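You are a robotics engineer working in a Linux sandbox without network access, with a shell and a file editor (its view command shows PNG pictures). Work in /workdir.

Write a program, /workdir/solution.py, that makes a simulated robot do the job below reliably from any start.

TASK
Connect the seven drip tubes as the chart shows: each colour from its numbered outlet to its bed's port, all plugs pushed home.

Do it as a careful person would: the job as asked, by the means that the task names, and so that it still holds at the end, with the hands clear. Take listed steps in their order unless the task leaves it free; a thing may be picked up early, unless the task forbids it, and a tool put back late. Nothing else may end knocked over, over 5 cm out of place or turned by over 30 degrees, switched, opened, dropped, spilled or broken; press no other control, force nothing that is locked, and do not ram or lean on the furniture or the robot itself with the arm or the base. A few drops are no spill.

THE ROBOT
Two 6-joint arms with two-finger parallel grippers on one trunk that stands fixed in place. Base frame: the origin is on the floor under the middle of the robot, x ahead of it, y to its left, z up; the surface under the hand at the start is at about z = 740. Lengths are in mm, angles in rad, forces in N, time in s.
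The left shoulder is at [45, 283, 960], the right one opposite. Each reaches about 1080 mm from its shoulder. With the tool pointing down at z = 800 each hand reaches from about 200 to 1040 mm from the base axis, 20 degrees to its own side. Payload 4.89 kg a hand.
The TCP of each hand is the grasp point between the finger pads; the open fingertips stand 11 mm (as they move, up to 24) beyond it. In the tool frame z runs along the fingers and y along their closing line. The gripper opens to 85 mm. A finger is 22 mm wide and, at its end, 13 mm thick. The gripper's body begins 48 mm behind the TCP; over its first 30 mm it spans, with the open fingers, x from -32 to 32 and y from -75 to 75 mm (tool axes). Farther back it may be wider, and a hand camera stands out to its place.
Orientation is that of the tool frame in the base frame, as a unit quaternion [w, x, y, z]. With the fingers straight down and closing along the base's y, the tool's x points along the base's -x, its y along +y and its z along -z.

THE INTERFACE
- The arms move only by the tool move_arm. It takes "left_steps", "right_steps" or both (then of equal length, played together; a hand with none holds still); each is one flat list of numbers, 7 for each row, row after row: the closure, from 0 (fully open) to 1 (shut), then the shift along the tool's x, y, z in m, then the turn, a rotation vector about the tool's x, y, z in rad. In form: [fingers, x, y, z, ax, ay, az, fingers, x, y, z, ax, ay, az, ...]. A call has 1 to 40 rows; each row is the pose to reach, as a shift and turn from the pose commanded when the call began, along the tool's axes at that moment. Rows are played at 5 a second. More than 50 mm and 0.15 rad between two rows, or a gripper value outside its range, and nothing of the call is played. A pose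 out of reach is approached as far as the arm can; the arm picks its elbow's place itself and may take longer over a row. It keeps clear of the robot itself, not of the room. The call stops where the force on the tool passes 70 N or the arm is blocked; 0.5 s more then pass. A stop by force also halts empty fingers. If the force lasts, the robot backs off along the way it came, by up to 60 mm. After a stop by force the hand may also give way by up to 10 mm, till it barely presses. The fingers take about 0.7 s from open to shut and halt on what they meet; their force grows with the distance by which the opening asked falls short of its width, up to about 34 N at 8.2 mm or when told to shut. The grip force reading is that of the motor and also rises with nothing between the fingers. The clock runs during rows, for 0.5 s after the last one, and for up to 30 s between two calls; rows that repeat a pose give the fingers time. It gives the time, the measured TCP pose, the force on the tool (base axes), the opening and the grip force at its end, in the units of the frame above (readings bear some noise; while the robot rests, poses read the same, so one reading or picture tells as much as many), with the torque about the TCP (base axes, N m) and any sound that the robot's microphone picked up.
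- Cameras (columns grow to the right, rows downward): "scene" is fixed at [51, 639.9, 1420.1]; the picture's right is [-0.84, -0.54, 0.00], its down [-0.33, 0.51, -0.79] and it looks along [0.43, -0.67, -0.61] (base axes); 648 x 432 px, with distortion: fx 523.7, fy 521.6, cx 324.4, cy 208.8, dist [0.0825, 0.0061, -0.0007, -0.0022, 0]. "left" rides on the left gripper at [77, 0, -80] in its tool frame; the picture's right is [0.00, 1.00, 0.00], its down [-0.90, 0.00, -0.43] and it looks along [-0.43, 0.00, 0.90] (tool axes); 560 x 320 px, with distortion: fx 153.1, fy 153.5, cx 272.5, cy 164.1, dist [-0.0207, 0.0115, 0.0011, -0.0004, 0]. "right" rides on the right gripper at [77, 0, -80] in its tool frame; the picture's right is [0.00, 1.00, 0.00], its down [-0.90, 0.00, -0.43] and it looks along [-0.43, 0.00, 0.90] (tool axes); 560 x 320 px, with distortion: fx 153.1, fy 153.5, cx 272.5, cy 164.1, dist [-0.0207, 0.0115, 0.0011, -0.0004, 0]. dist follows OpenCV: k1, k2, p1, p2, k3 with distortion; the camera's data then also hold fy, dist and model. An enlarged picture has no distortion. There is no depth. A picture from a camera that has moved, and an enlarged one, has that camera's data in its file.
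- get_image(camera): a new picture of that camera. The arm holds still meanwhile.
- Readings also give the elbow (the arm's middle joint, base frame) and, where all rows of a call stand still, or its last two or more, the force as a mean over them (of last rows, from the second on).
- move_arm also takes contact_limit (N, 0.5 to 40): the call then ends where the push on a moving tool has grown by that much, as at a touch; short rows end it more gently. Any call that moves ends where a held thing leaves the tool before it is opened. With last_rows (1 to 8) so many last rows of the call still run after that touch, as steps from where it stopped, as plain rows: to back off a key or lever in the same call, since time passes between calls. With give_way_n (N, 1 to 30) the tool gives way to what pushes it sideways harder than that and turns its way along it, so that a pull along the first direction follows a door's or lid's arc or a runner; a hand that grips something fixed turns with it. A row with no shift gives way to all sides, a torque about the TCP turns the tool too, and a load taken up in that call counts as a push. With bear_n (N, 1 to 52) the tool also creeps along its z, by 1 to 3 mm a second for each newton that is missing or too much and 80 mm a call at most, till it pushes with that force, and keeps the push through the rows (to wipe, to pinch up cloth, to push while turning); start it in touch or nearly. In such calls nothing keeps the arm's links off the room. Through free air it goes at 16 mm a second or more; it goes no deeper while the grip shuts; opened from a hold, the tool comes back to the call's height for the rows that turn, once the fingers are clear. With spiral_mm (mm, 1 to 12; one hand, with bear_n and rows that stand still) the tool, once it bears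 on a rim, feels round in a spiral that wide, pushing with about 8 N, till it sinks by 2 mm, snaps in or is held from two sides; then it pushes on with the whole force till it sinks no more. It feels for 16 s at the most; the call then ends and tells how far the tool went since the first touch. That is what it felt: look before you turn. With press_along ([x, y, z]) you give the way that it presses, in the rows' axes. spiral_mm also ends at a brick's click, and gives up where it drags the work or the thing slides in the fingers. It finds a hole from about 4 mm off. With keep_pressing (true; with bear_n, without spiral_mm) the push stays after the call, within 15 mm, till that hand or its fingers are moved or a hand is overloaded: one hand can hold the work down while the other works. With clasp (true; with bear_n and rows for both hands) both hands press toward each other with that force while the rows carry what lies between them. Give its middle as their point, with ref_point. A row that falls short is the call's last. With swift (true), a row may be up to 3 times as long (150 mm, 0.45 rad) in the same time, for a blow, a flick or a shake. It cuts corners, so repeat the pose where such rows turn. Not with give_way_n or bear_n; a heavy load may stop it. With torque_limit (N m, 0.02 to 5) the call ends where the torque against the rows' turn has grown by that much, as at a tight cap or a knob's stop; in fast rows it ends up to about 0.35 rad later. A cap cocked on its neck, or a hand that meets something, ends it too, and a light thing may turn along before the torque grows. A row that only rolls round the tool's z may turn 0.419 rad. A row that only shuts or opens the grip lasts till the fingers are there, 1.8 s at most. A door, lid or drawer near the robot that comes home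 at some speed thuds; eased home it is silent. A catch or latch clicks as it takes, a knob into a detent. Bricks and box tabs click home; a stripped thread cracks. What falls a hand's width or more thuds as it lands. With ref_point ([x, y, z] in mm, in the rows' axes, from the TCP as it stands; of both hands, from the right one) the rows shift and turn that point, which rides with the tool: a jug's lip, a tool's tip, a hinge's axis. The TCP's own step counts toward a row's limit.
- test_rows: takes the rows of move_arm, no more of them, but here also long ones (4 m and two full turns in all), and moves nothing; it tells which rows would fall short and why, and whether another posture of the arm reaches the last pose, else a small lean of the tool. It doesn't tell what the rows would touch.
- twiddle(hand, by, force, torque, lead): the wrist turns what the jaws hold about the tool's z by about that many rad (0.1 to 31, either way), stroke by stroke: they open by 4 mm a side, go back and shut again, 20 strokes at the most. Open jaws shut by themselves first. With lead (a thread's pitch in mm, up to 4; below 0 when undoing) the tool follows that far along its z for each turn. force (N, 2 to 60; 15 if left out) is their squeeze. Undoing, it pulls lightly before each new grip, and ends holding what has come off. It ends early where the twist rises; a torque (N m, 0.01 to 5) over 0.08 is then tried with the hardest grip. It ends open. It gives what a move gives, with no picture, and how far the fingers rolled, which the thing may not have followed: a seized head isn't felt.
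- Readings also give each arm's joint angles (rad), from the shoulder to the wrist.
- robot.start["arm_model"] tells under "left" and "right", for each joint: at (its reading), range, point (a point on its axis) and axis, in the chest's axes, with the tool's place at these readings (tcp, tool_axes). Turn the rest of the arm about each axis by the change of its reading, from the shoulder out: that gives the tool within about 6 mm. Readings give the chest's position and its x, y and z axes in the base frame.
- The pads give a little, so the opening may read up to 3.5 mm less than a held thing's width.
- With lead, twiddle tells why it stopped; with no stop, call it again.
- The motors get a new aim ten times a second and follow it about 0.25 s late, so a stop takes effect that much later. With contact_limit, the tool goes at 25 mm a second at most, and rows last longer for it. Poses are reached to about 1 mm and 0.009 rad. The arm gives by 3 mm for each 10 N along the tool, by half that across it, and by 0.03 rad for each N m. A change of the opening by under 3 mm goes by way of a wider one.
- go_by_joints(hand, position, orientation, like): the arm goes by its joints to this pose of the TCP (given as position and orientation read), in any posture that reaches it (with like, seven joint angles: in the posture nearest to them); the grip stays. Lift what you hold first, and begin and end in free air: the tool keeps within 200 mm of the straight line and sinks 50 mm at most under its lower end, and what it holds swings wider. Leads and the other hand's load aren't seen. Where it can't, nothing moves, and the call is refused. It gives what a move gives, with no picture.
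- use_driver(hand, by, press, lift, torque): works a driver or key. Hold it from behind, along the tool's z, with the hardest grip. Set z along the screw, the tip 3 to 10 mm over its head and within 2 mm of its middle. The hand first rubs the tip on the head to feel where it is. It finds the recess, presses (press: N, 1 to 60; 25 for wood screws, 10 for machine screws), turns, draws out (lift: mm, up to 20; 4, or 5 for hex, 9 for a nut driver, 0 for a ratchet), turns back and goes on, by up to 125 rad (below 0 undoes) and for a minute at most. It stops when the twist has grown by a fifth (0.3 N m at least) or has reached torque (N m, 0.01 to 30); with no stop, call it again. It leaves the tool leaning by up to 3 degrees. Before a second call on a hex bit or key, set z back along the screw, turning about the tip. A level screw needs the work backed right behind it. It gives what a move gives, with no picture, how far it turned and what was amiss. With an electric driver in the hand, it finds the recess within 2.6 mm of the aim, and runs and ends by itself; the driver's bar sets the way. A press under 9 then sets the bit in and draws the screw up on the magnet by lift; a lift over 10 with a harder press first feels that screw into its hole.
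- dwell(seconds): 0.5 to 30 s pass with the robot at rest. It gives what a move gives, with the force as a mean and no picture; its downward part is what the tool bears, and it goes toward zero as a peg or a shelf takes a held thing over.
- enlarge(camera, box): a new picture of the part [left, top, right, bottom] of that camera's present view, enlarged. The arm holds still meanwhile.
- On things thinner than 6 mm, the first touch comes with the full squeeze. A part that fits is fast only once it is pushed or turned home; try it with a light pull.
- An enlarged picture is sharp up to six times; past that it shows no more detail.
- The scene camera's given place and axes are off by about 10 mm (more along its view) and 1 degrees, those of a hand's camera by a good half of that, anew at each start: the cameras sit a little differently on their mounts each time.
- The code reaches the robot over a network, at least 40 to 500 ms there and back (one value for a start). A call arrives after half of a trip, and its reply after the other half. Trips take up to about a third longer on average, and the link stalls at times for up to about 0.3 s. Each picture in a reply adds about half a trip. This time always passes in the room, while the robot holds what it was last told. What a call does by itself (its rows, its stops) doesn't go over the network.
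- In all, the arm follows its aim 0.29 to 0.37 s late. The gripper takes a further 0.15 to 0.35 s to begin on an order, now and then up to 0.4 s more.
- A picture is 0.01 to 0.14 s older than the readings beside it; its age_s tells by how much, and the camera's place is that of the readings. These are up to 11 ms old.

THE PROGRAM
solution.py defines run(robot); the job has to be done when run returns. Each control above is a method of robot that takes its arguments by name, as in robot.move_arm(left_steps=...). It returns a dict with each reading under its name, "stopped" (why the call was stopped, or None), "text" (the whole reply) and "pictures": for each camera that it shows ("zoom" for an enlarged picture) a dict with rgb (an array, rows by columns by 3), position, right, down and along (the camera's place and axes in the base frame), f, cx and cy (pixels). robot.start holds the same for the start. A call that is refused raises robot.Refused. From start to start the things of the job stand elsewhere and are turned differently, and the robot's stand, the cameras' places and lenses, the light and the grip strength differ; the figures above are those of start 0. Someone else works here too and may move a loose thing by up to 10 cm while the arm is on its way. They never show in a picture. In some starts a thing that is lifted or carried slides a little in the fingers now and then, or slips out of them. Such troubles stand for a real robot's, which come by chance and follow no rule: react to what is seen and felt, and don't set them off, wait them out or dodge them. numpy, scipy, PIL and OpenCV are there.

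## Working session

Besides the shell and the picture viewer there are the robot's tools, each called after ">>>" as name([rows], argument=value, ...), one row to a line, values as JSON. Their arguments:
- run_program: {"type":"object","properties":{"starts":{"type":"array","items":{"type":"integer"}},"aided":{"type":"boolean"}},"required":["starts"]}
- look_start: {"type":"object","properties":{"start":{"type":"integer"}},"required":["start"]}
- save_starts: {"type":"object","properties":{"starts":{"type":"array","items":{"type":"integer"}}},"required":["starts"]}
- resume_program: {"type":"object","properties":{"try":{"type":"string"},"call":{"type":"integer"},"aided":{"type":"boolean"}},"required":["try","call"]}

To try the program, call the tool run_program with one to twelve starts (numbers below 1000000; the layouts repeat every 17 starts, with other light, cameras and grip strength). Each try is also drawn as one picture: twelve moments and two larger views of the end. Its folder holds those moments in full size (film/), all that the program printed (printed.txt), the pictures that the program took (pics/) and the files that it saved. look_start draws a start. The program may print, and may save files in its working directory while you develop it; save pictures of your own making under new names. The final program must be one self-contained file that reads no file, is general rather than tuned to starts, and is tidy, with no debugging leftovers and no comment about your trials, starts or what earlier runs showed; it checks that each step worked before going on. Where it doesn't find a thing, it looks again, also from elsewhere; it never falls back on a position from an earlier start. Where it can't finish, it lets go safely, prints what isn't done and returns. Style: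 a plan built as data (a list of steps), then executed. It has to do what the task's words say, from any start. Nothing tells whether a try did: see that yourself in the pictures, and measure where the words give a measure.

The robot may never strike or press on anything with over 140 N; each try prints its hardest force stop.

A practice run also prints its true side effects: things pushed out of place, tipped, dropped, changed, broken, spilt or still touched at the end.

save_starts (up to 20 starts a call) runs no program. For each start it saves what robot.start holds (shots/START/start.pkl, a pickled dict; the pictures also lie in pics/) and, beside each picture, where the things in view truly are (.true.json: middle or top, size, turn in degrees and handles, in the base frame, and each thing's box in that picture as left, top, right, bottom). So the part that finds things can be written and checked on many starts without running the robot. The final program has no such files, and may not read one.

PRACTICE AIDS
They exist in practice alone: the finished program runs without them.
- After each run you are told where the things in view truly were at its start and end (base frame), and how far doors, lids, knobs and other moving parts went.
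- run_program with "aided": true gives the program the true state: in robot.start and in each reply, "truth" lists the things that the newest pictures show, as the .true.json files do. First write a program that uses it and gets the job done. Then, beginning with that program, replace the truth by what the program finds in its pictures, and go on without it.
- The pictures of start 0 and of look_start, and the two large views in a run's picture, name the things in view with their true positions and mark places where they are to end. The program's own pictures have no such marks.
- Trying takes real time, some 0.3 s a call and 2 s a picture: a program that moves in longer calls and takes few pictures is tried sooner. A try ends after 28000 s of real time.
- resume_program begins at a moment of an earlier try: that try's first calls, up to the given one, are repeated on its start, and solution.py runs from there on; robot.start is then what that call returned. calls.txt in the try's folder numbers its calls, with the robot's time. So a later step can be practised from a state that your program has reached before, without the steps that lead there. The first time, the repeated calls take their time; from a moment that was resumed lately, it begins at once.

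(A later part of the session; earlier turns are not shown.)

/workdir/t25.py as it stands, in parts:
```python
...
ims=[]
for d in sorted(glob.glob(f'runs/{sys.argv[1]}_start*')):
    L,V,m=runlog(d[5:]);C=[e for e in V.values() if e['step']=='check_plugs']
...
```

>>> run_program(starts=[3587,2024,68019,94438,119021,154705,31337,765432,209873,343443,566671,755559])

```text
start 3587: the program ran to its end; ended at 1001 s after 494 calls; force stops 0; side effects: none; picture: runs/035_start3587/film.png
truly, at the start (base frame, mm): red drip tube middle [416.0, 104.0, 744.0]; red plug middle [517.0, 88.0, 747.0], turned -85.0 degrees; red plug middle [513.0, 136.0, 747.0], turned -85.0 degrees; blue drip tube middle [385.0, -27.0, 744.0]; blue plug middle [489.0, -44.0, 747.0], turned -85.0 degrees; blue plug middle [474.0, 27.0, 747.0], turned -74.0 degrees; yellow drip tube middle [390.0, 308.0, 744.0]; yellow plug middle [488.0, 294.0, 747.0], turned -91.0 degrees; yellow plug middle [489.0, 342.0, 747.0], turned -91.0 degrees; green drip tube middle [391.0, 175.0, 744.0]; green plug middle [493.0, 184.0, 747.0], turned -71.0 degrees; green plug middle [478.0, 229.0, 747.0], turned -72.0 degrees; orange drip tube middle [268.0, -189.0, 744.0]; orange plug middle [369.0, -176.0, 747.0], turned -96.0 degrees; orange plug middle [364.0, -223.0, 747.0], turned -96.0 degrees; purple drip tube middle [405.0, -137.0, 744.0]
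truly, at the end (base frame, mm): red drip tube middle [440.0, 162.0, 781.0]; red plug middle [533.0, 235.0, 790.0], turned 91.0 degrees; red plug middle [533.0, 90.0, 790.0], turned 90.0 degrees; blue drip tube middle [453.0, 163.0, 790.0]; blue plug middle [533.0, 50.0, 790.0], turned -91.0 degrees; blue plug middle [533.0, 274.0, 790.0], turned -88.0 degrees; yellow drip tube middle [445.0, 105.0, 789.0]; yellow plug middle [533.0, 195.0, 790.0], turned 91.0 degrees; yellow plug middle [533.0, 10.0, 790.0], turned 90.0 degrees; green drip tube middle [446.0, 64.0, 781.0]; green plug middle [533.0, -30.0, 790.0], turned -90.0 degrees; green plug middle [533.0, 155.0, 790.0], turned -88.0 degrees; orange drip tube middle [440.0, -142.0, 788.0]; orange plug middle [533.0, -215.0, 790.0], turned 89.0 degrees; orange plug middle [533.0, -70.0, 790.0], turned 90.0 degrees; purple drip tube middle [445.0, -203.0, 782.0]

start 2024: the program ran to its end; ended at 1164 s after 564 calls; force stops 0; side effects: none; picture: runs/035_start2024/film.png
truly, at the start (base frame, mm): red drip tube middle [576.0, 54.0, 746.0]; red plug middle [676.0, 62.0, 747.0], turned -73.0 degrees; red plug middle [662.0, 108.0, 748.0], turned -73.0 degrees; blue drip tube middle [567.0, -104.0, 746.0]; blue plug middle [667.0, -134.0, 747.0], turned -82.0 degrees; blue plug middle [660.0, -86.0, 747.0], turned -83.0 degrees; yellow drip tube middle [540.0, 223.0, 744.0]; yellow plug middle [641.0, 239.0, 747.0], turned -67.0 degrees; yellow plug middle [622.0, 284.0, 747.0], turned -67.0 degrees; green drip tube middle [541.0, -12.0, 744.0]; green plug middle [642.0, 10.0, 747.0], turned -60.0 degrees; green plug middle [618.0, 51.0, 747.0], turned -60.0 degrees; orange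 drip tube middle [564.0, -268.0, 747.0]; orange plug middle [655.0, -249.0, 747.0], turned -93.0 degrees; orange plug middle [653.0, -297.0, 747.0], turned -92.0 degrees; purple drip tube middle [414.0, -229.0, 744.0]
truly, at the end (base frame, mm): red drip tube middle [590.0, 163.0, 779.0]; red plug middle [683.0, 90.0, 790.0], turned -90.0 degrees; red plug middle [683.0, 235.0, 790.0], turned -89.0 degrees; blue drip tube middle [605.0, 169.0, 787.0]; blue plug middle [683.0, 50.0, 790.0], turned -90.0 degrees; blue plug middle [683.0, 275.0, 790.0], turned -88.0 degrees; yellow drip tube middle [595.0, 103.0, 784.0]; yellow plug middle [684.0, 10.0, 790.0], turned -90.0 degrees; yellow plug middle [683.0, 195.0, 790.0], turned -89.0 degrees; green drip tube middle [596.0, 65.0, 779.0]; green plug middle [684.0, -30.0, 790.0], turned -90.0 degrees; green plug middle [683.0, 155.0, 790.0], turned -88.0 degrees; orange drip tube middle [595.0, -147.0, 781.0]; orange plug middle [683.0, -214.0, 790.0], turned 89.0 degrees; orange plug middle [684.0, -70.0, 790.0], turned 90.0 degrees; purple drip tube middle [595.0, -203.0, 789.0]
take_plug: no purple plug was seen dangling

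start 68019: the program ran to its end; ended at 1105 s after 502 calls; force stops 0; side effects: none; picture: runs/035_start68019/film.png
truly, at the start (base frame, mm): red drip tube middle [477.0, 174.0, 744.0]; red plug middle [570.0, 134.0, 747.0], turned -99.0 degrees; red plug middle [578.0, 181.0, 747.0], turned -99.0 degrees; blue drip tube middle [498.0, -157.0, 744.0]; blue plug middle [581.0, -217.0, 747.0], turned -112.0 degrees; blue plug middle [599.0, -173.0, 747.0], turned -112.0 degrees; yellow drip tube middle [340.0, 169.0, 745.0]; yellow plug middle [447.0, 177.0, 748.0], turned -70.0 degrees; yellow plug middle [406.0, 256.0, 747.0], turned -52.0 degrees; green drip tube middle [380.0, 55.0, 744.0]; green plug middle [475.0, 17.0, 747.0], turned -98.0 degrees; green plug middle [481.0, 65.0, 747.0], turned -98.0 degrees; orange drip tube middle [508.0, -260.0, 744.0]; orange plug middle [609.0, -271.0, 747.0], turned -110.0 degrees; orange plug middle [593.0, -316.0, 747.0], turned -110.0 degrees; purple drip tube middle [320.0, -281.0, 744.0]
truly, at the end (base frame, mm): red drip tube middle [541.0, 112.0, 782.0]; red plug middle [633.0, 185.0, 790.0], turned 91.0 degrees; red plug middle [633.0, 40.0, 790.0], turned 90.0 degrees; blue drip tube middle [552.0, 113.0, 789.0]; blue plug middle [633.0, 0.0, 790.0], turned -91.0 degrees; blue plug middle [633.0, 224.0, 790.0], turned -88.0 degrees; yellow drip tube middle [545.0, 52.0, 795.0]; yellow plug middle [633.0, 145.0, 790.0], turned 91.0 degrees; yellow plug middle [633.0, -40.0, 790.0], turned 90.0 degrees; green drip tube middle [545.0, 12.0, 790.0]; green plug middle [633.0, 105.0, 790.0], turned 91.0 degrees; green plug middle [633.0, -80.0, 790.0], turned 90.0 degrees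; orange drip tube middle [541.0, -194.0, 778.0]; orange plug middle [633.0, -120.0, 790.0], turned -90.0 degrees; orange plug middle [633.0, -265.0, 790.0], turned -91.0 degrees; purple drip tube middle [545.0, -252.0, 791.0]

start 94438: the program ran to its end; ended at 1342 s after 637 calls; force stops 0; side effects: none; picture: runs/035_start94438/film.png
truly, at the start (base frame, mm): red drip tube middle [450.0, 127.0, 744.0]; red plug middle [530.0, 58.0, 747.0], turned -102.0 degrees; red plug middle [539.0, 105.0, 747.0], turned -101.0 degrees; blue drip tube middle [336.0, 32.0, 744.0]; blue plug middle [408.0, -43.0, 752.0], turned -122.0 degrees; blue plug middle [437.0, 13.0, 747.0], turned -116.0 degrees; yellow drip tube middle [388.0, 259.0, 744.0]; yellow plug middle [480.0, 216.0, 747.0], turned -101.0 degrees; yellow plug middle [490.0, 263.0, 747.0], turned -101.0 degrees; green drip tube middle [450.0, 250.0, 755.0]; green plug middle [401.0, 167.0, 752.0], turned -41.0 degrees; green plug middle [424.0, 158.0, 753.0], turned -7.0 degrees; orange drip tube middle [471.0, -194.0, 744.0]; orange plug middle [535.0, -114.0, 747.0], turned -53.0 degrees; orange plug middle [563.0, -152.0, 747.0], turned -52.0 degrees; purple drip tube middle [364.0, -245.0, 745.0]
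truly, at the end (base frame, mm): red drip tube middle [491.0, 170.0, 784.0]; red plug middle [583.0, 90.0, 790.0], turned -90.0 degrees; red plug middle [583.0, 235.0, 790.0], turned -89.0 degrees; blue drip tube middle [505.0, 163.0, 779.0]; blue plug middle [583.0, 275.0, 790.0], turned 92.0 degrees; blue plug middle [583.0, 50.0, 790.0], turned 89.0 degrees; yellow drip tube middle [495.0, 103.0, 782.0]; yellow plug middle [583.0, 10.0, 790.0], turned -90.0 degrees; yellow plug middle [583.0, 195.0, 790.0], turned -89.0 degrees; green drip tube middle [496.0, 64.0, 778.0]; green plug middle [583.0, -30.0, 790.0], turned -91.0 degrees; green plug middle [583.0, 155.0, 790.0], turned -89.0 degrees; orange drip tube middle [490.0, -143.0, 782.0]; orange plug middle [583.0, -70.0, 790.0], turned -90.0 degrees; orange plug middle [583.0, -215.0, 790.0], turned -91.0 degrees; purple drip tube middle [495.0, -202.0, 785.0]
take_plug: no red plug was seen dangling
take_plug: no red plug was seen dangling
take_plug: no red plug was seen dangling

start 119021: the program ran to its end; ended at 1012 s after 497 calls; force stops 0; side effects: none; picture: runs/035_start119021/film.png
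truly, at the start (base frame, mm): red drip tube middle [409.0, 183.0, 744.0]; red plug middle [504.0, 147.0, 747.0], turned -97.0 degrees; red plug middle [510.0, 195.0, 747.0], turned -97.0 degrees; blue drip tube middle [422.0, -193.0, 744.0]; blue plug middle [516.0, -151.0, 747.0], turned -52.0 degrees; blue plug middle [479.0, -106.0, 747.0], turned -47.0 degrees; yellow drip tube middle [237.0, 234.0, 744.0]; yellow plug middle [315.0, 166.0, 747.0], turned -116.0 degrees; yellow plug middle [340.0, 225.0, 747.0], turned -110.0 degrees; green drip tube middle [424.0, 72.0, 744.0]; green plug middle [522.0, 45.0, 747.0], turned -92.0 degrees; green plug middle [524.0, 93.0, 747.0], turned -92.0 degrees; orange drip tube middle [402.0, -259.0, 746.0]; orange plug middle [488.0, -308.0, 748.0], turned -133.0 degrees; orange plug middle [470.0, -334.0, 747.0], turned -125.0 degrees; purple drip tube middle [249.0, -361.0, 744.0]
truly, at the end (base frame, mm): red drip tube middle [440.0, 112.0, 786.0]; red plug middle [533.0, 185.0, 790.0], turned 91.0 degrees; red plug middle [533.0, 40.0, 790.0], turned 90.0 degrees; blue drip tube middle [453.0, 114.0, 793.0]; blue plug middle [533.0, 225.0, 790.0], turned 92.0 degrees; blue plug middle [533.0, 0.0, 790.0], turned 89.0 degrees; yellow drip tube middle [445.0, 53.0, 788.0]; yellow plug middle [533.0, 145.0, 790.0], turned 91.0 degrees; yellow plug middle [533.0, -40.0, 790.0], turned 90.0 degrees; green drip tube middle [446.0, 14.0, 779.0]; green plug middle [533.0, -80.0, 790.0], turned -91.0 degrees; green plug middle [533.0, 105.0, 790.0], turned -89.0 degrees; orange drip tube middle [441.0, -193.0, 779.0]; orange plug middle [533.0, -265.0, 790.0], turned 89.0 degrees; orange plug middle [533.0, -120.0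, 790.0], turned 90.0 degrees; purple drip tube middle [445.0, -252.0, 786.0]

start 154705: the program ran to its end; ended at 1034 s after 494 calls; force stops 0; side effects: none; picture: runs/035_start154705/film.png
truly, at the start (base frame, mm): red drip tube middle [510.0, 278.0, 744.0]; red plug middle [610.0, 257.0, 747.0], turned -88.0 degrees; red plug middle [609.0, 305.0, 747.0], turned -88.0 degrees; blue drip tube middle [482.0, 115.0, 750.0]; blue plug middle [553.0, 51.0, 748.0], turned 39.0 degrees; blue plug middle [571.0, 75.0, 748.0], turned 73.0 degrees; yellow drip tube middle [546.0, 378.0, 744.0]; yellow plug middle [640.0, 383.0, 747.0], turned -87.0 degrees; yellow plug middle [638.0, 431.0, 747.0], turned -87.0 degrees; green drip tube middle [483.0, 120.0, 746.0]; green plug middle [581.0, 163.0, 747.0], turned -51.0 degrees; green plug middle [523.0, 218.0, 748.0], turned -38.0 degrees; orange drip tube middle [521.0, -133.0, 747.0]; orange plug middle [585.0, -52.0, 747.0], turned -56.0 degrees; orange plug middle [611.0, -92.0, 747.0], turned -56.0 degrees; purple drip tube middle [475.0, -231.0, 744.0]
truly, at the end (base frame, mm): red drip tube middle [540.0, 213.0, 788.0]; red plug middle [633.0, 285.0, 790.0], turned 91.0 degrees; red plug middle [633.0, 140.0, 790.0], turned 90.0 degrees; blue drip tube middle [553.0, 212.0, 794.0]; blue plug middle [633.0, 325.0, 790.0], turned 92.0 degrees; blue plug middle [633.0, 100.0, 790.0], turned 89.0 degrees; yellow drip tube middle [546.0, 158.0, 788.0]; yellow plug middle [633.0, 245.0, 790.0], turned 92.0 degrees; yellow plug middle [633.0, 60.0, 790.0], turned 90.0 degrees; green drip tube middle [545.0, 113.0, 793.0]; green plug middle [633.0, 205.0, 790.0], turned 91.0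 degrees; green plug middle [633.0, 20.0, 790.0], turned 90.0 degrees; orange drip tube middle [541.0, -98.0, 781.0]; orange plug middle [633.0, -20.0, 790.0], turned -90.0 degrees; orange plug middle [633.0, -165.0, 790.0], turned -91.0 degrees; purple drip tube middle [545.0, -152.0, 789.0]

start 31337: the program ran to its end; ended at 1056 s after 507 calls; force stops 0; side effects: none; picture: runs/035_start31337/film.png
truly, at the start (base frame, mm): red drip tube middle [357.0, 240.0, 746.0]; red plug middle [447.0, 191.0, 747.0], turned -105.0 degrees; red plug middle [456.0, 229.0, 748.0], turned -111.0 degrees; blue drip tube middle [517.0, 84.0, 745.0]; blue plug middle [607.0, 40.0, 747.0], turned -106.0 degrees; blue plug middle [620.0, 86.0, 747.0], turned -106.0 degrees; yellow drip tube middle [425.0, 276.0, 744.0]; yellow plug middle [517.0, 319.0, 747.0], turned -51.0 degrees; yellow plug middle [487.0, 357.0, 747.0], turned -51.0 degrees; green drip tube middle [454.0, 102.0, 744.0]; green plug middle [548.0, 64.0, 747.0], turned -99.0 degrees; green plug middle [556.0, 111.0, 747.0], turned -99.0 degrees; orange drip tube middle [523.0, -116.0, 746.0]; orange plug middle [596.0, -49.0, 747.0], turned -56.0 degrees; orange plug middle [623.0, -88.0, 747.0], turned -55.0 degrees; purple drip tube middle [388.0, -181.0, 744.0]
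truly, at the end (base frame, mm): red drip tube middle [539.0, 263.0, 788.0]; red plug middle [633.0, 190.0, 790.0], turned -90.0 degrees; red plug middle [633.0, 335.0, 790.0], turned -89.0 degrees; blue drip tube middle [554.0, 264.0, 783.0]; blue plug middle [633.0, 375.0, 790.0], turned 92.0 degrees; blue plug middle [633.0, 150.0, 790.0], turned 89.0 degrees; yellow drip tube middle [545.0, 204.0, 787.0]; yellow plug middle [633.0, 110.0, 790.0], turned -91.0 degrees; yellow plug middle [633.0, 295.0, 790.0], turned -89.0 degrees; green drip tube middle [546.0, 163.0, 780.0]; green plug middle [633.0, 70.0, 790.0], turned -90.0 degrees; green plug middle [633.0, 255.0, 790.0], turned -89.0 degrees; orange drip tube middle [541.0, -41.0, 778.0]; orange plug middle [633.0, 30.0, 790.0], turned -90.0 degrees; orange plug middle [633.0, -115.0, 790.0], turned -91.0 degrees; purple drip tube middle [545.0, -103.0, 792.0]

start 765432: the program ran to its end; ended at 1452 s after 647 calls; force stops 0; side effects: none; picture: runs/035_start765432/film.png
truly, at the start (base frame, mm): red drip tube middle [474.0, 198.0, 751.0]; red plug middle [554.0, 136.0, 747.0], turned -113.0 degrees; red plug middle [573.0, 180.0, 747.0], turned -113.0 degrees; blue drip tube middle [444.0, 5.0, 744.0]; blue plug middle [545.0, 10.0, 747.0], turned -74.0 degrees; blue plug middle [532.0, 56.0, 747.0], turned -74.0 degrees; yellow drip tube middle [322.0, 210.0, 744.0]; yellow plug middle [423.0, 225.0, 747.0], turned -68.0 degrees; yellow plug middle [405.0, 269.0, 747.0], turned -68.0 degrees; green drip tube middle [393.0, 181.0, 744.0]; green plug middle [467.0, 153.0, 747.0], turned -125.0 degrees; green plug middle [495.0, 192.0, 747.0], turned -125.0 degrees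; orange drip tube middle [475.0, -207.0, 750.0]; orange plug middle [567.0, -248.0, 747.0], turned -127.0 degrees; orange plug middle [538.0, -286.0, 748.0], turned -127.0 degrees; purple drip tube middle [370.0, -323.0, 744.0]
truly, at the end (base frame, mm): red drip tube middle [490.0, 164.0, 781.0]; red plug middle [583.0, 90.0, 790.0], turned -90.0 degrees; red plug middle [583.0, 235.0, 790.0], turned -89.0 degrees; blue drip tube middle [503.0, 163.0, 788.0]; blue plug middle [583.0, 50.0, 790.0], turned -91.0 degrees; blue plug middle [583.0, 275.0, 790.0], turned -88.0 degrees; yellow drip tube middle [495.0, 102.0, 791.0]; yellow plug middle [583.0, 195.0, 790.0], turned 91.0 degrees; yellow plug middle [583.0, 10.0, 790.0], turned 90.0 degrees; green drip tube middle [506.0, 58.0, 806.0]; green plug middle [583.0, -30.0, 790.0], turned -90.0 degrees; green plug middle [583.0, 155.0, 790.0], turned 91.0 degrees; orange drip tube middle [490.0, -145.0, 781.0]; orange plug middle [583.0, -70.0, 790.0], turned -90.0 degrees; orange plug middle [583.0, -215.0, 790.0], turned -91.0 degrees; purple drip tube middle [495.0, -203.0, 792.0]
take_plug: no green plug was seen dangling
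take_plug: no green plug was seen dangling
take_plug: no green plug was seen dangling
take_plug: the right hand fell short of its goal

start 209873: the program ran to its end; ended at 1076 s after 494 calls; force stops 0; side effects: none; picture: runs/035_start209873/film.png
truly, at the start (base frame, mm): red drip tube middle [416.0, 100.0, 744.0]; red plug middle [508.0, 57.0, 747.0], turned -102.0 degrees; red plug middle [518.0, 104.0, 747.0], turned -102.0 degrees; blue drip tube middle [412.0, -81.0, 747.0]; blue plug middle [513.0, -83.0, 748.0], turned -77.0 degrees; blue plug middle [502.0, -36.0, 747.0], turned -77.0 degrees; yellow drip tube middle [399.0, 252.0, 744.0]; yellow plug middle [488.0, 209.0, 747.0], turned -108.0 degrees; yellow plug middle [503.0, 255.0, 747.0], turned -109.0 degrees; green drip tube middle [298.0, -50.0, 744.0]; green plug middle [399.0, -61.0, 747.0], turned -83.0 degrees; green plug middle [393.0, -13.0, 747.0], turned -83.0 degrees; orange drip tube middle [409.0, -256.0, 744.0]; orange plug middle [502.0, -217.0, 747.0], turned -83.0 degrees; orange plug middle [512.0, -272.0, 747.0], turned -86.0 degrees; purple drip tube middle [370.0, -306.0, 748.0]
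truly, at the end (base frame, mm): red drip tube middle [440.0, 113.0, 783.0]; red plug middle [533.0, 185.0, 790.0], turned 91.0 degrees; red plug middle [533.0, 40.0, 790.0], turned 90.0 degrees; blue drip tube middle [452.0, 113.0, 788.0]; blue plug middle [533.0, 0.0, 790.0], turned -91.0 degrees; blue plug middle [533.0, 224.0, 790.0], turned -88.0 degrees; yellow drip tube middle [446.0, 55.0, 783.0]; yellow plug middle [533.0, 145.0, 790.0], turned 91.0 degrees; yellow plug middle [533.0, -40.0, 790.0], turned 90.0 degrees; green drip tube middle [445.0, 14.0, 791.0]; green plug middle [533.0, -80.0, 790.0], turned -90.0 degrees; green plug middle [533.0, 105.0, 790.0], turned -89.0 degrees; orange drip tube middle [440.0, -192.0, 783.0]; orange plug middle [533.0, -265.0, 790.0], turned 89.0 degrees; orange plug middle [533.0, -120.0, 790.0], turned 90.0 degrees; purple drip tube middle [446.0, -252.0, 784.0]

start 343443: the program ran to its end; ended at 1168 s after 512 calls; force stops 0; side effects: none; picture: runs/035_start343443/film.png
truly, at the start (base frame, mm): red drip tube middle [560.0, 311.0, 744.0]; red plug middle [651.0, 351.0, 747.0], turned -58.0 degrees; red plug middle [626.0, 392.0, 747.0], turned -58.0 degrees; blue drip tube middle [557.0, -6.0, 750.0]; blue plug middle [659.0, -6.0, 748.0], turned -77.0 degrees; blue plug middle [648.0, 39.0, 748.0], turned -77.0 degrees; yellow drip tube middle [417.0, 379.0, 744.0]; yellow plug middle [499.0, 319.0, 747.0], turned -112.0 degrees; yellow plug middle [518.0, 363.0, 747.0], turned -113.0 degrees; green drip tube middle [508.0, 140.0, 744.0]; green plug middle [600.0, 184.0, 747.0], turned -51.0 degrees; green plug middle [569.0, 221.0, 747.0], turned -51.0 degrees;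 orange drip tube middle [389.0, -91.0, 745.0]; orange plug middle [486.0, -61.0, 750.0], turned -86.0 degrees; orange plug middle [489.0, -100.0, 747.0], turned -82.0 degrees; purple drip tube middle [496.0, -55.0, 748.0]
truly, at the end (base frame, mm): red drip tube middle [590.0, 265.0, 782.0]; red plug middle [683.0, 335.0, 790.0], turned 91.0 degrees; red plug middle [682.0, 190.0, 790.0], turned 90.0 degrees; blue drip tube middle [603.0, 263.0, 791.0]; blue plug middle [683.0, 150.0, 790.0], turned -91.0 degrees; blue plug middle [683.0, 374.0, 790.0], turned -88.0 degrees; yellow drip tube middle [595.0, 202.0, 789.0]; yellow plug middle [683.0, 295.0, 790.0], turned 91.0 degrees; yellow plug middle [683.0, 110.0, 790.0], turned 89.0 degrees; green drip tube middle [595.0, 164.0, 782.0]; green plug middle [683.0, 70.0, 790.0], turned -91.0 degrees; green plug middle [683.0, 255.0, 790.0], turned -89.0 degrees; orange drip tube middle [590.0, -45.0, 793.0]; orange plug middle [683.0, 30.0, 790.0], turned -90.0 degrees; orange plug middle [683.0, -115.0, 790.0], turned -91.0 degrees; purple drip tube middle [598.0, -107.0, 786.0]

start 566671: the program ran to its end; ended at 1103 s after 513 calls; force stops 0; side effects: none; picture: runs/035_start566671/film.png
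truly, at the start (base frame, mm): red drip tube middle [408.0, 244.0, 744.0]; red plug middle [509.0, 257.0, 747.0], turned -69.0 degrees; red plug middle [492.0, 301.0, 747.0], turned -69.0 degrees; blue drip tube middle [510.0, 223.0, 744.0]; blue plug middle [595.0, 199.0, 747.0], turned -112.0 degrees; blue plug middle [613.0, 243.0, 747.0], turned -112.0 degrees; yellow drip tube middle [482.0, 389.0, 744.0]; yellow plug middle [583.0, 401.0, 747.0], turned -70.0 degrees; yellow plug middle [567.0, 446.0, 747.0], turned -70.0 degrees; green drip tube middle [499.0, 43.0, 754.0]; green plug middle [599.0, 54.0, 748.0], turned -69.0 degrees; green plug middle [582.0, 97.0, 748.0], turned -71.0 degrees; orange drip tube middle [496.0, -10.0, 744.0]; orange plug middle [596.0, -5.0, 747.0], turned -101.0 degrees; orange plug middle [591.0, -45.0, 747.0], turned -97.0 degrees; purple drip tube middle [452.0, -152.0, 744.0]
truly, at the end (base frame, mm): red drip tube middle [540.0, 263.0, 799.0]; red plug middle [633.0, 335.0, 790.0], turned 91.0 degrees; red plug middle [633.0, 190.0, 790.0], turned 89.0 degrees; blue drip tube middle [554.0, 267.0, 791.0]; blue plug middle [633.0, 374.0, 790.0], turned 92.0 degrees; blue plug middle [633.0, 150.0, 789.0], turned 88.0 degrees; yellow drip tube middle [545.0, 202.0, 792.0]; yellow plug middle [633.0, 295.0, 790.0], turned 91.0 degrees; yellow plug middle [633.0, 110.0, 790.0], turned 90.0 degrees; green drip tube middle [545.0, 163.0, 789.0]; green plug middle [633.0, 70.0, 790.0], turned -90.0 degrees; green plug middle [633.0, 255.0, 790.0], turned -89.0 degrees; orange drip tube middle [540.0, -44.0, 785.0]; orange plug middle [633.0, 30.0, 790.0], turned -90.0 degrees; orange plug middle [633.0, -115.0, 790.0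], turned -91.0 degrees; purple drip tube middle [546.0, -103.0, 781.0]

start 755559: the program ran to its end; ended at 1036 s after 519 calls; force stops 0; side effects: none; picture: runs/035_start755559/film.png
truly, at the start (base frame, mm): red drip tube middle [298.0, 184.0, 744.0]; red plug middle [384.0, 128.0, 747.0], turned -109.0 degrees; red plug middle [400.0, 174.0, 747.0], turned -109.0 degrees; blue drip tube middle [356.0, -2.0, 744.0]; blue plug middle [453.0, -33.0, 747.0], turned -94.0 degrees; blue plug middle [457.0, 15.0, 747.0], turned -94.0 degrees; yellow drip tube middle [460.0, 195.0, 744.0]; yellow plug middle [559.0, 162.0, 747.0], turned -87.0 degrees; yellow plug middle [557.0, 210.0, 747.0], turned -87.0 degrees; green drip tube middle [447.0, 97.0, 744.0]; green plug middle [544.0, 74.0, 747.0], turned -95.0 degrees; green plug middle [548.0, 122.0, 747.0], turned -95.0 degrees; orange drip tube middle [454.0, -96.0, 744.0]; orange plug middle [551.0, -125.0, 747.0], turned -121.0 degrees; orange plug middle [527.0, -167.0, 747.0], turned -121.0 degrees; purple drip tube middle [443.0, -305.0, 744.0]
truly, at the end (base frame, mm): red drip tube middle [489.0, 163.0, 789.0]; red plug middle [583.0, 90.0, 790.0], turned -90.0 degrees; red plug middle [583.0, 235.0, 790.0], turned -89.0 degrees; blue drip tube middle [503.0, 163.0, 784.0]; blue plug middle [583.0, 50.0, 790.0], turned -92.0 degrees; blue plug middle [583.0, 275.0, 790.0], turned -88.0 degrees; yellow drip tube middle [496.0, 107.0, 781.0]; yellow plug middle [583.0, 10.0, 790.0], turned -91.0 degrees; yellow plug middle [583.0, 195.0, 790.0], turned -88.0 degrees; green drip tube middle [497.0, 61.0, 775.0]; green plug middle [583.0, -30.0, 790.0], turned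 -90.0 degrees; green plug middle [583.0, 155.0, 790.0], turned -89.0 degrees; orange drip tube middle [490.0, -144.0, 781.0]; orange plug middle [583.0, -70.0, 790.0], turned -90.0 degrees; orange plug middle [583.0, -215.0, 790.0], turned -91.0 degrees; purple drip tube middle [497.0, -202.0, 780.0]
```

```bash
cd /workdir && ls runs/035_start765432/pics | tail -8 && ls runs/035_start765432/pics | wc -l && ls runs/035_start765432/film && tail -12 runs/035_start765432/calls.txt | cut -c1-200
```

```text
694_zoom.json
694_zoom.png
697_zoom.json
697_zoom.png
702_zoom.json
702_zoom.png
703_zoom.json
703_zoom.png
418
00_0s.png
01_48s.png
02_98s.png
03_168s.png
04_244s.png
05_347s.png
06_496s.png
07_683s.png
08_891s.png
09_1103s.png
10_1300s.png
11_1452s.png
636 1433.3 s move_arm
637 1433.6 s enlarge
638 1437.8 s move_arm
639 1440.6 s move_arm
640 1440.8 s enlarge
641 1443.1 s move_arm
642 1445.2 s move_arm
643 1447.2 s move_arm
644 1447.4 s enlarge
645 1447.8 s enlarge
646 1450.1 s move_arm
647 1452.2 s move_arm
```

View /workdir/runs/035_start765432/film.png

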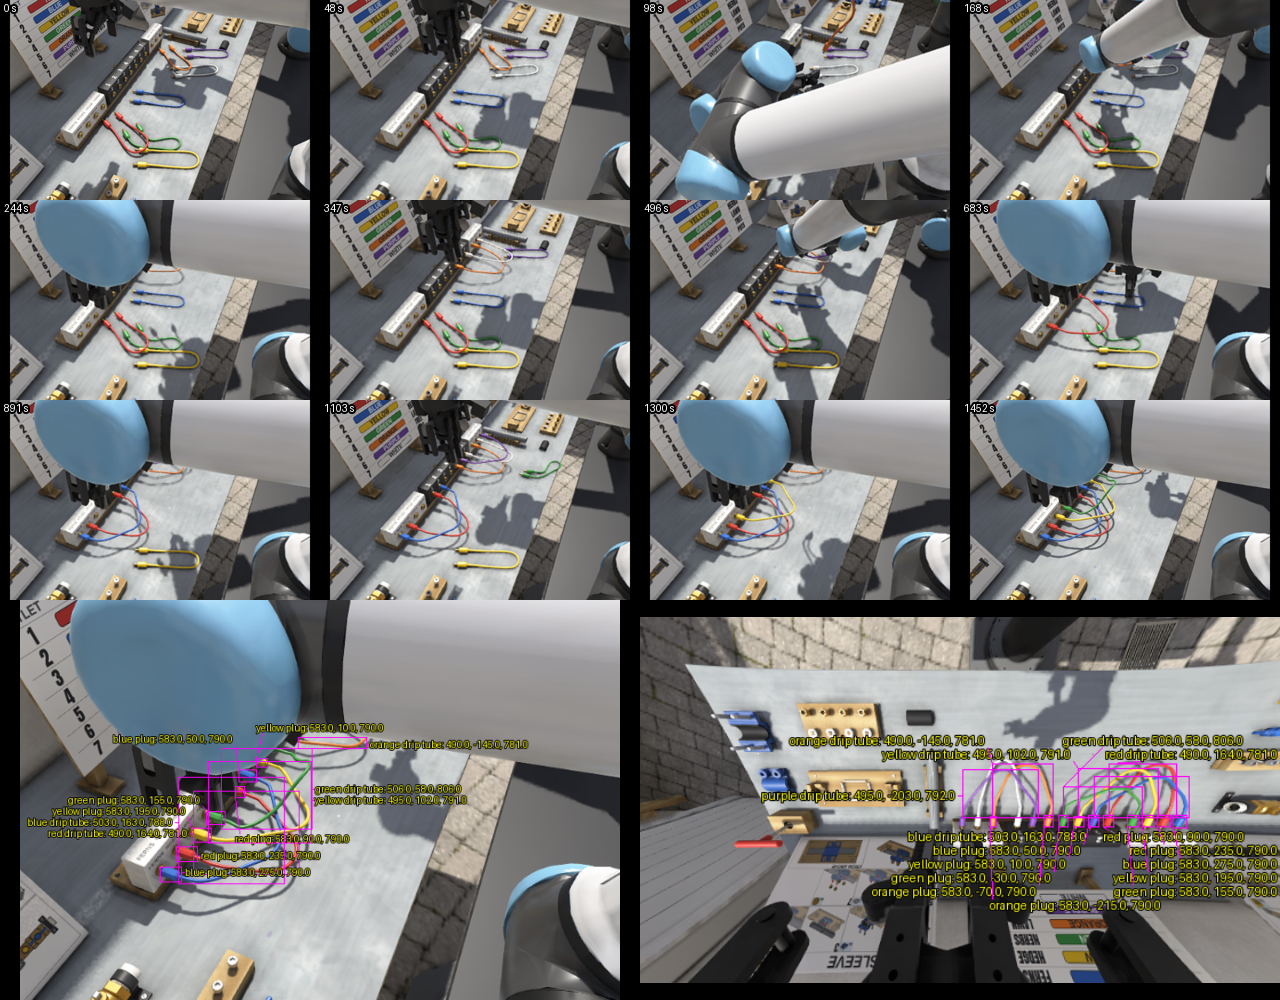

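```bash
cd /workdir && cmp solution.py final_035.py && cat runs/035_start765432/pics/703_zoom.json | head -c 600; echo; cat > t26.py <<'E'
import sys,glob,json,cv2,numpy as np
which=sys.argv[2] if len(sys.argv)>2 else 'right'
ims=[]
for d in sorted(glob.glob(f'runs/{sys.argv[1]}_start*')):
    P=sorted(glob.glob(d+'/pics/*_zoom.png'),key=lambda p:int(p.split('/')[-1].split('_')[0]))
    im=np.ascontiguousarray(cv2.imread(P[-1 if which=='right' else -2])[::-1,::-1])
    cv2.putText(im,d[5:],(5,20),0,.7,(0,255,255),2);ims.append(im)
h=max(i.shape[0] for i in ims);w=max(i.shape[1] for i in ims)
ims=[cv2.copyMakeBorder(i,0,h-i.shape[0],0,w-i.shape[1],cv2.BORDER_CONSTANT) for i in ims]
while len(ims)%3: ims.append(ims[0]*0)
cv2.imwrite(f'v/{which}.png',np.vstack([np.hstack(ims[i:i+3]) for i in range(0,len(ims),3)]))
E
python t26.py 035 right; python t26.py 035 left
```

```text
{"position": [402.6, -163.7, 1024.0], "right": [0.0022, 1.0, -0.0014], "down": [0.7869, -0.0009, 0.6171], "along": [0.6171, -0.0025, -0.7868], "f": 421.0, "cx": 275.4, "cy": 158.3, "age_s": 0.027}
```

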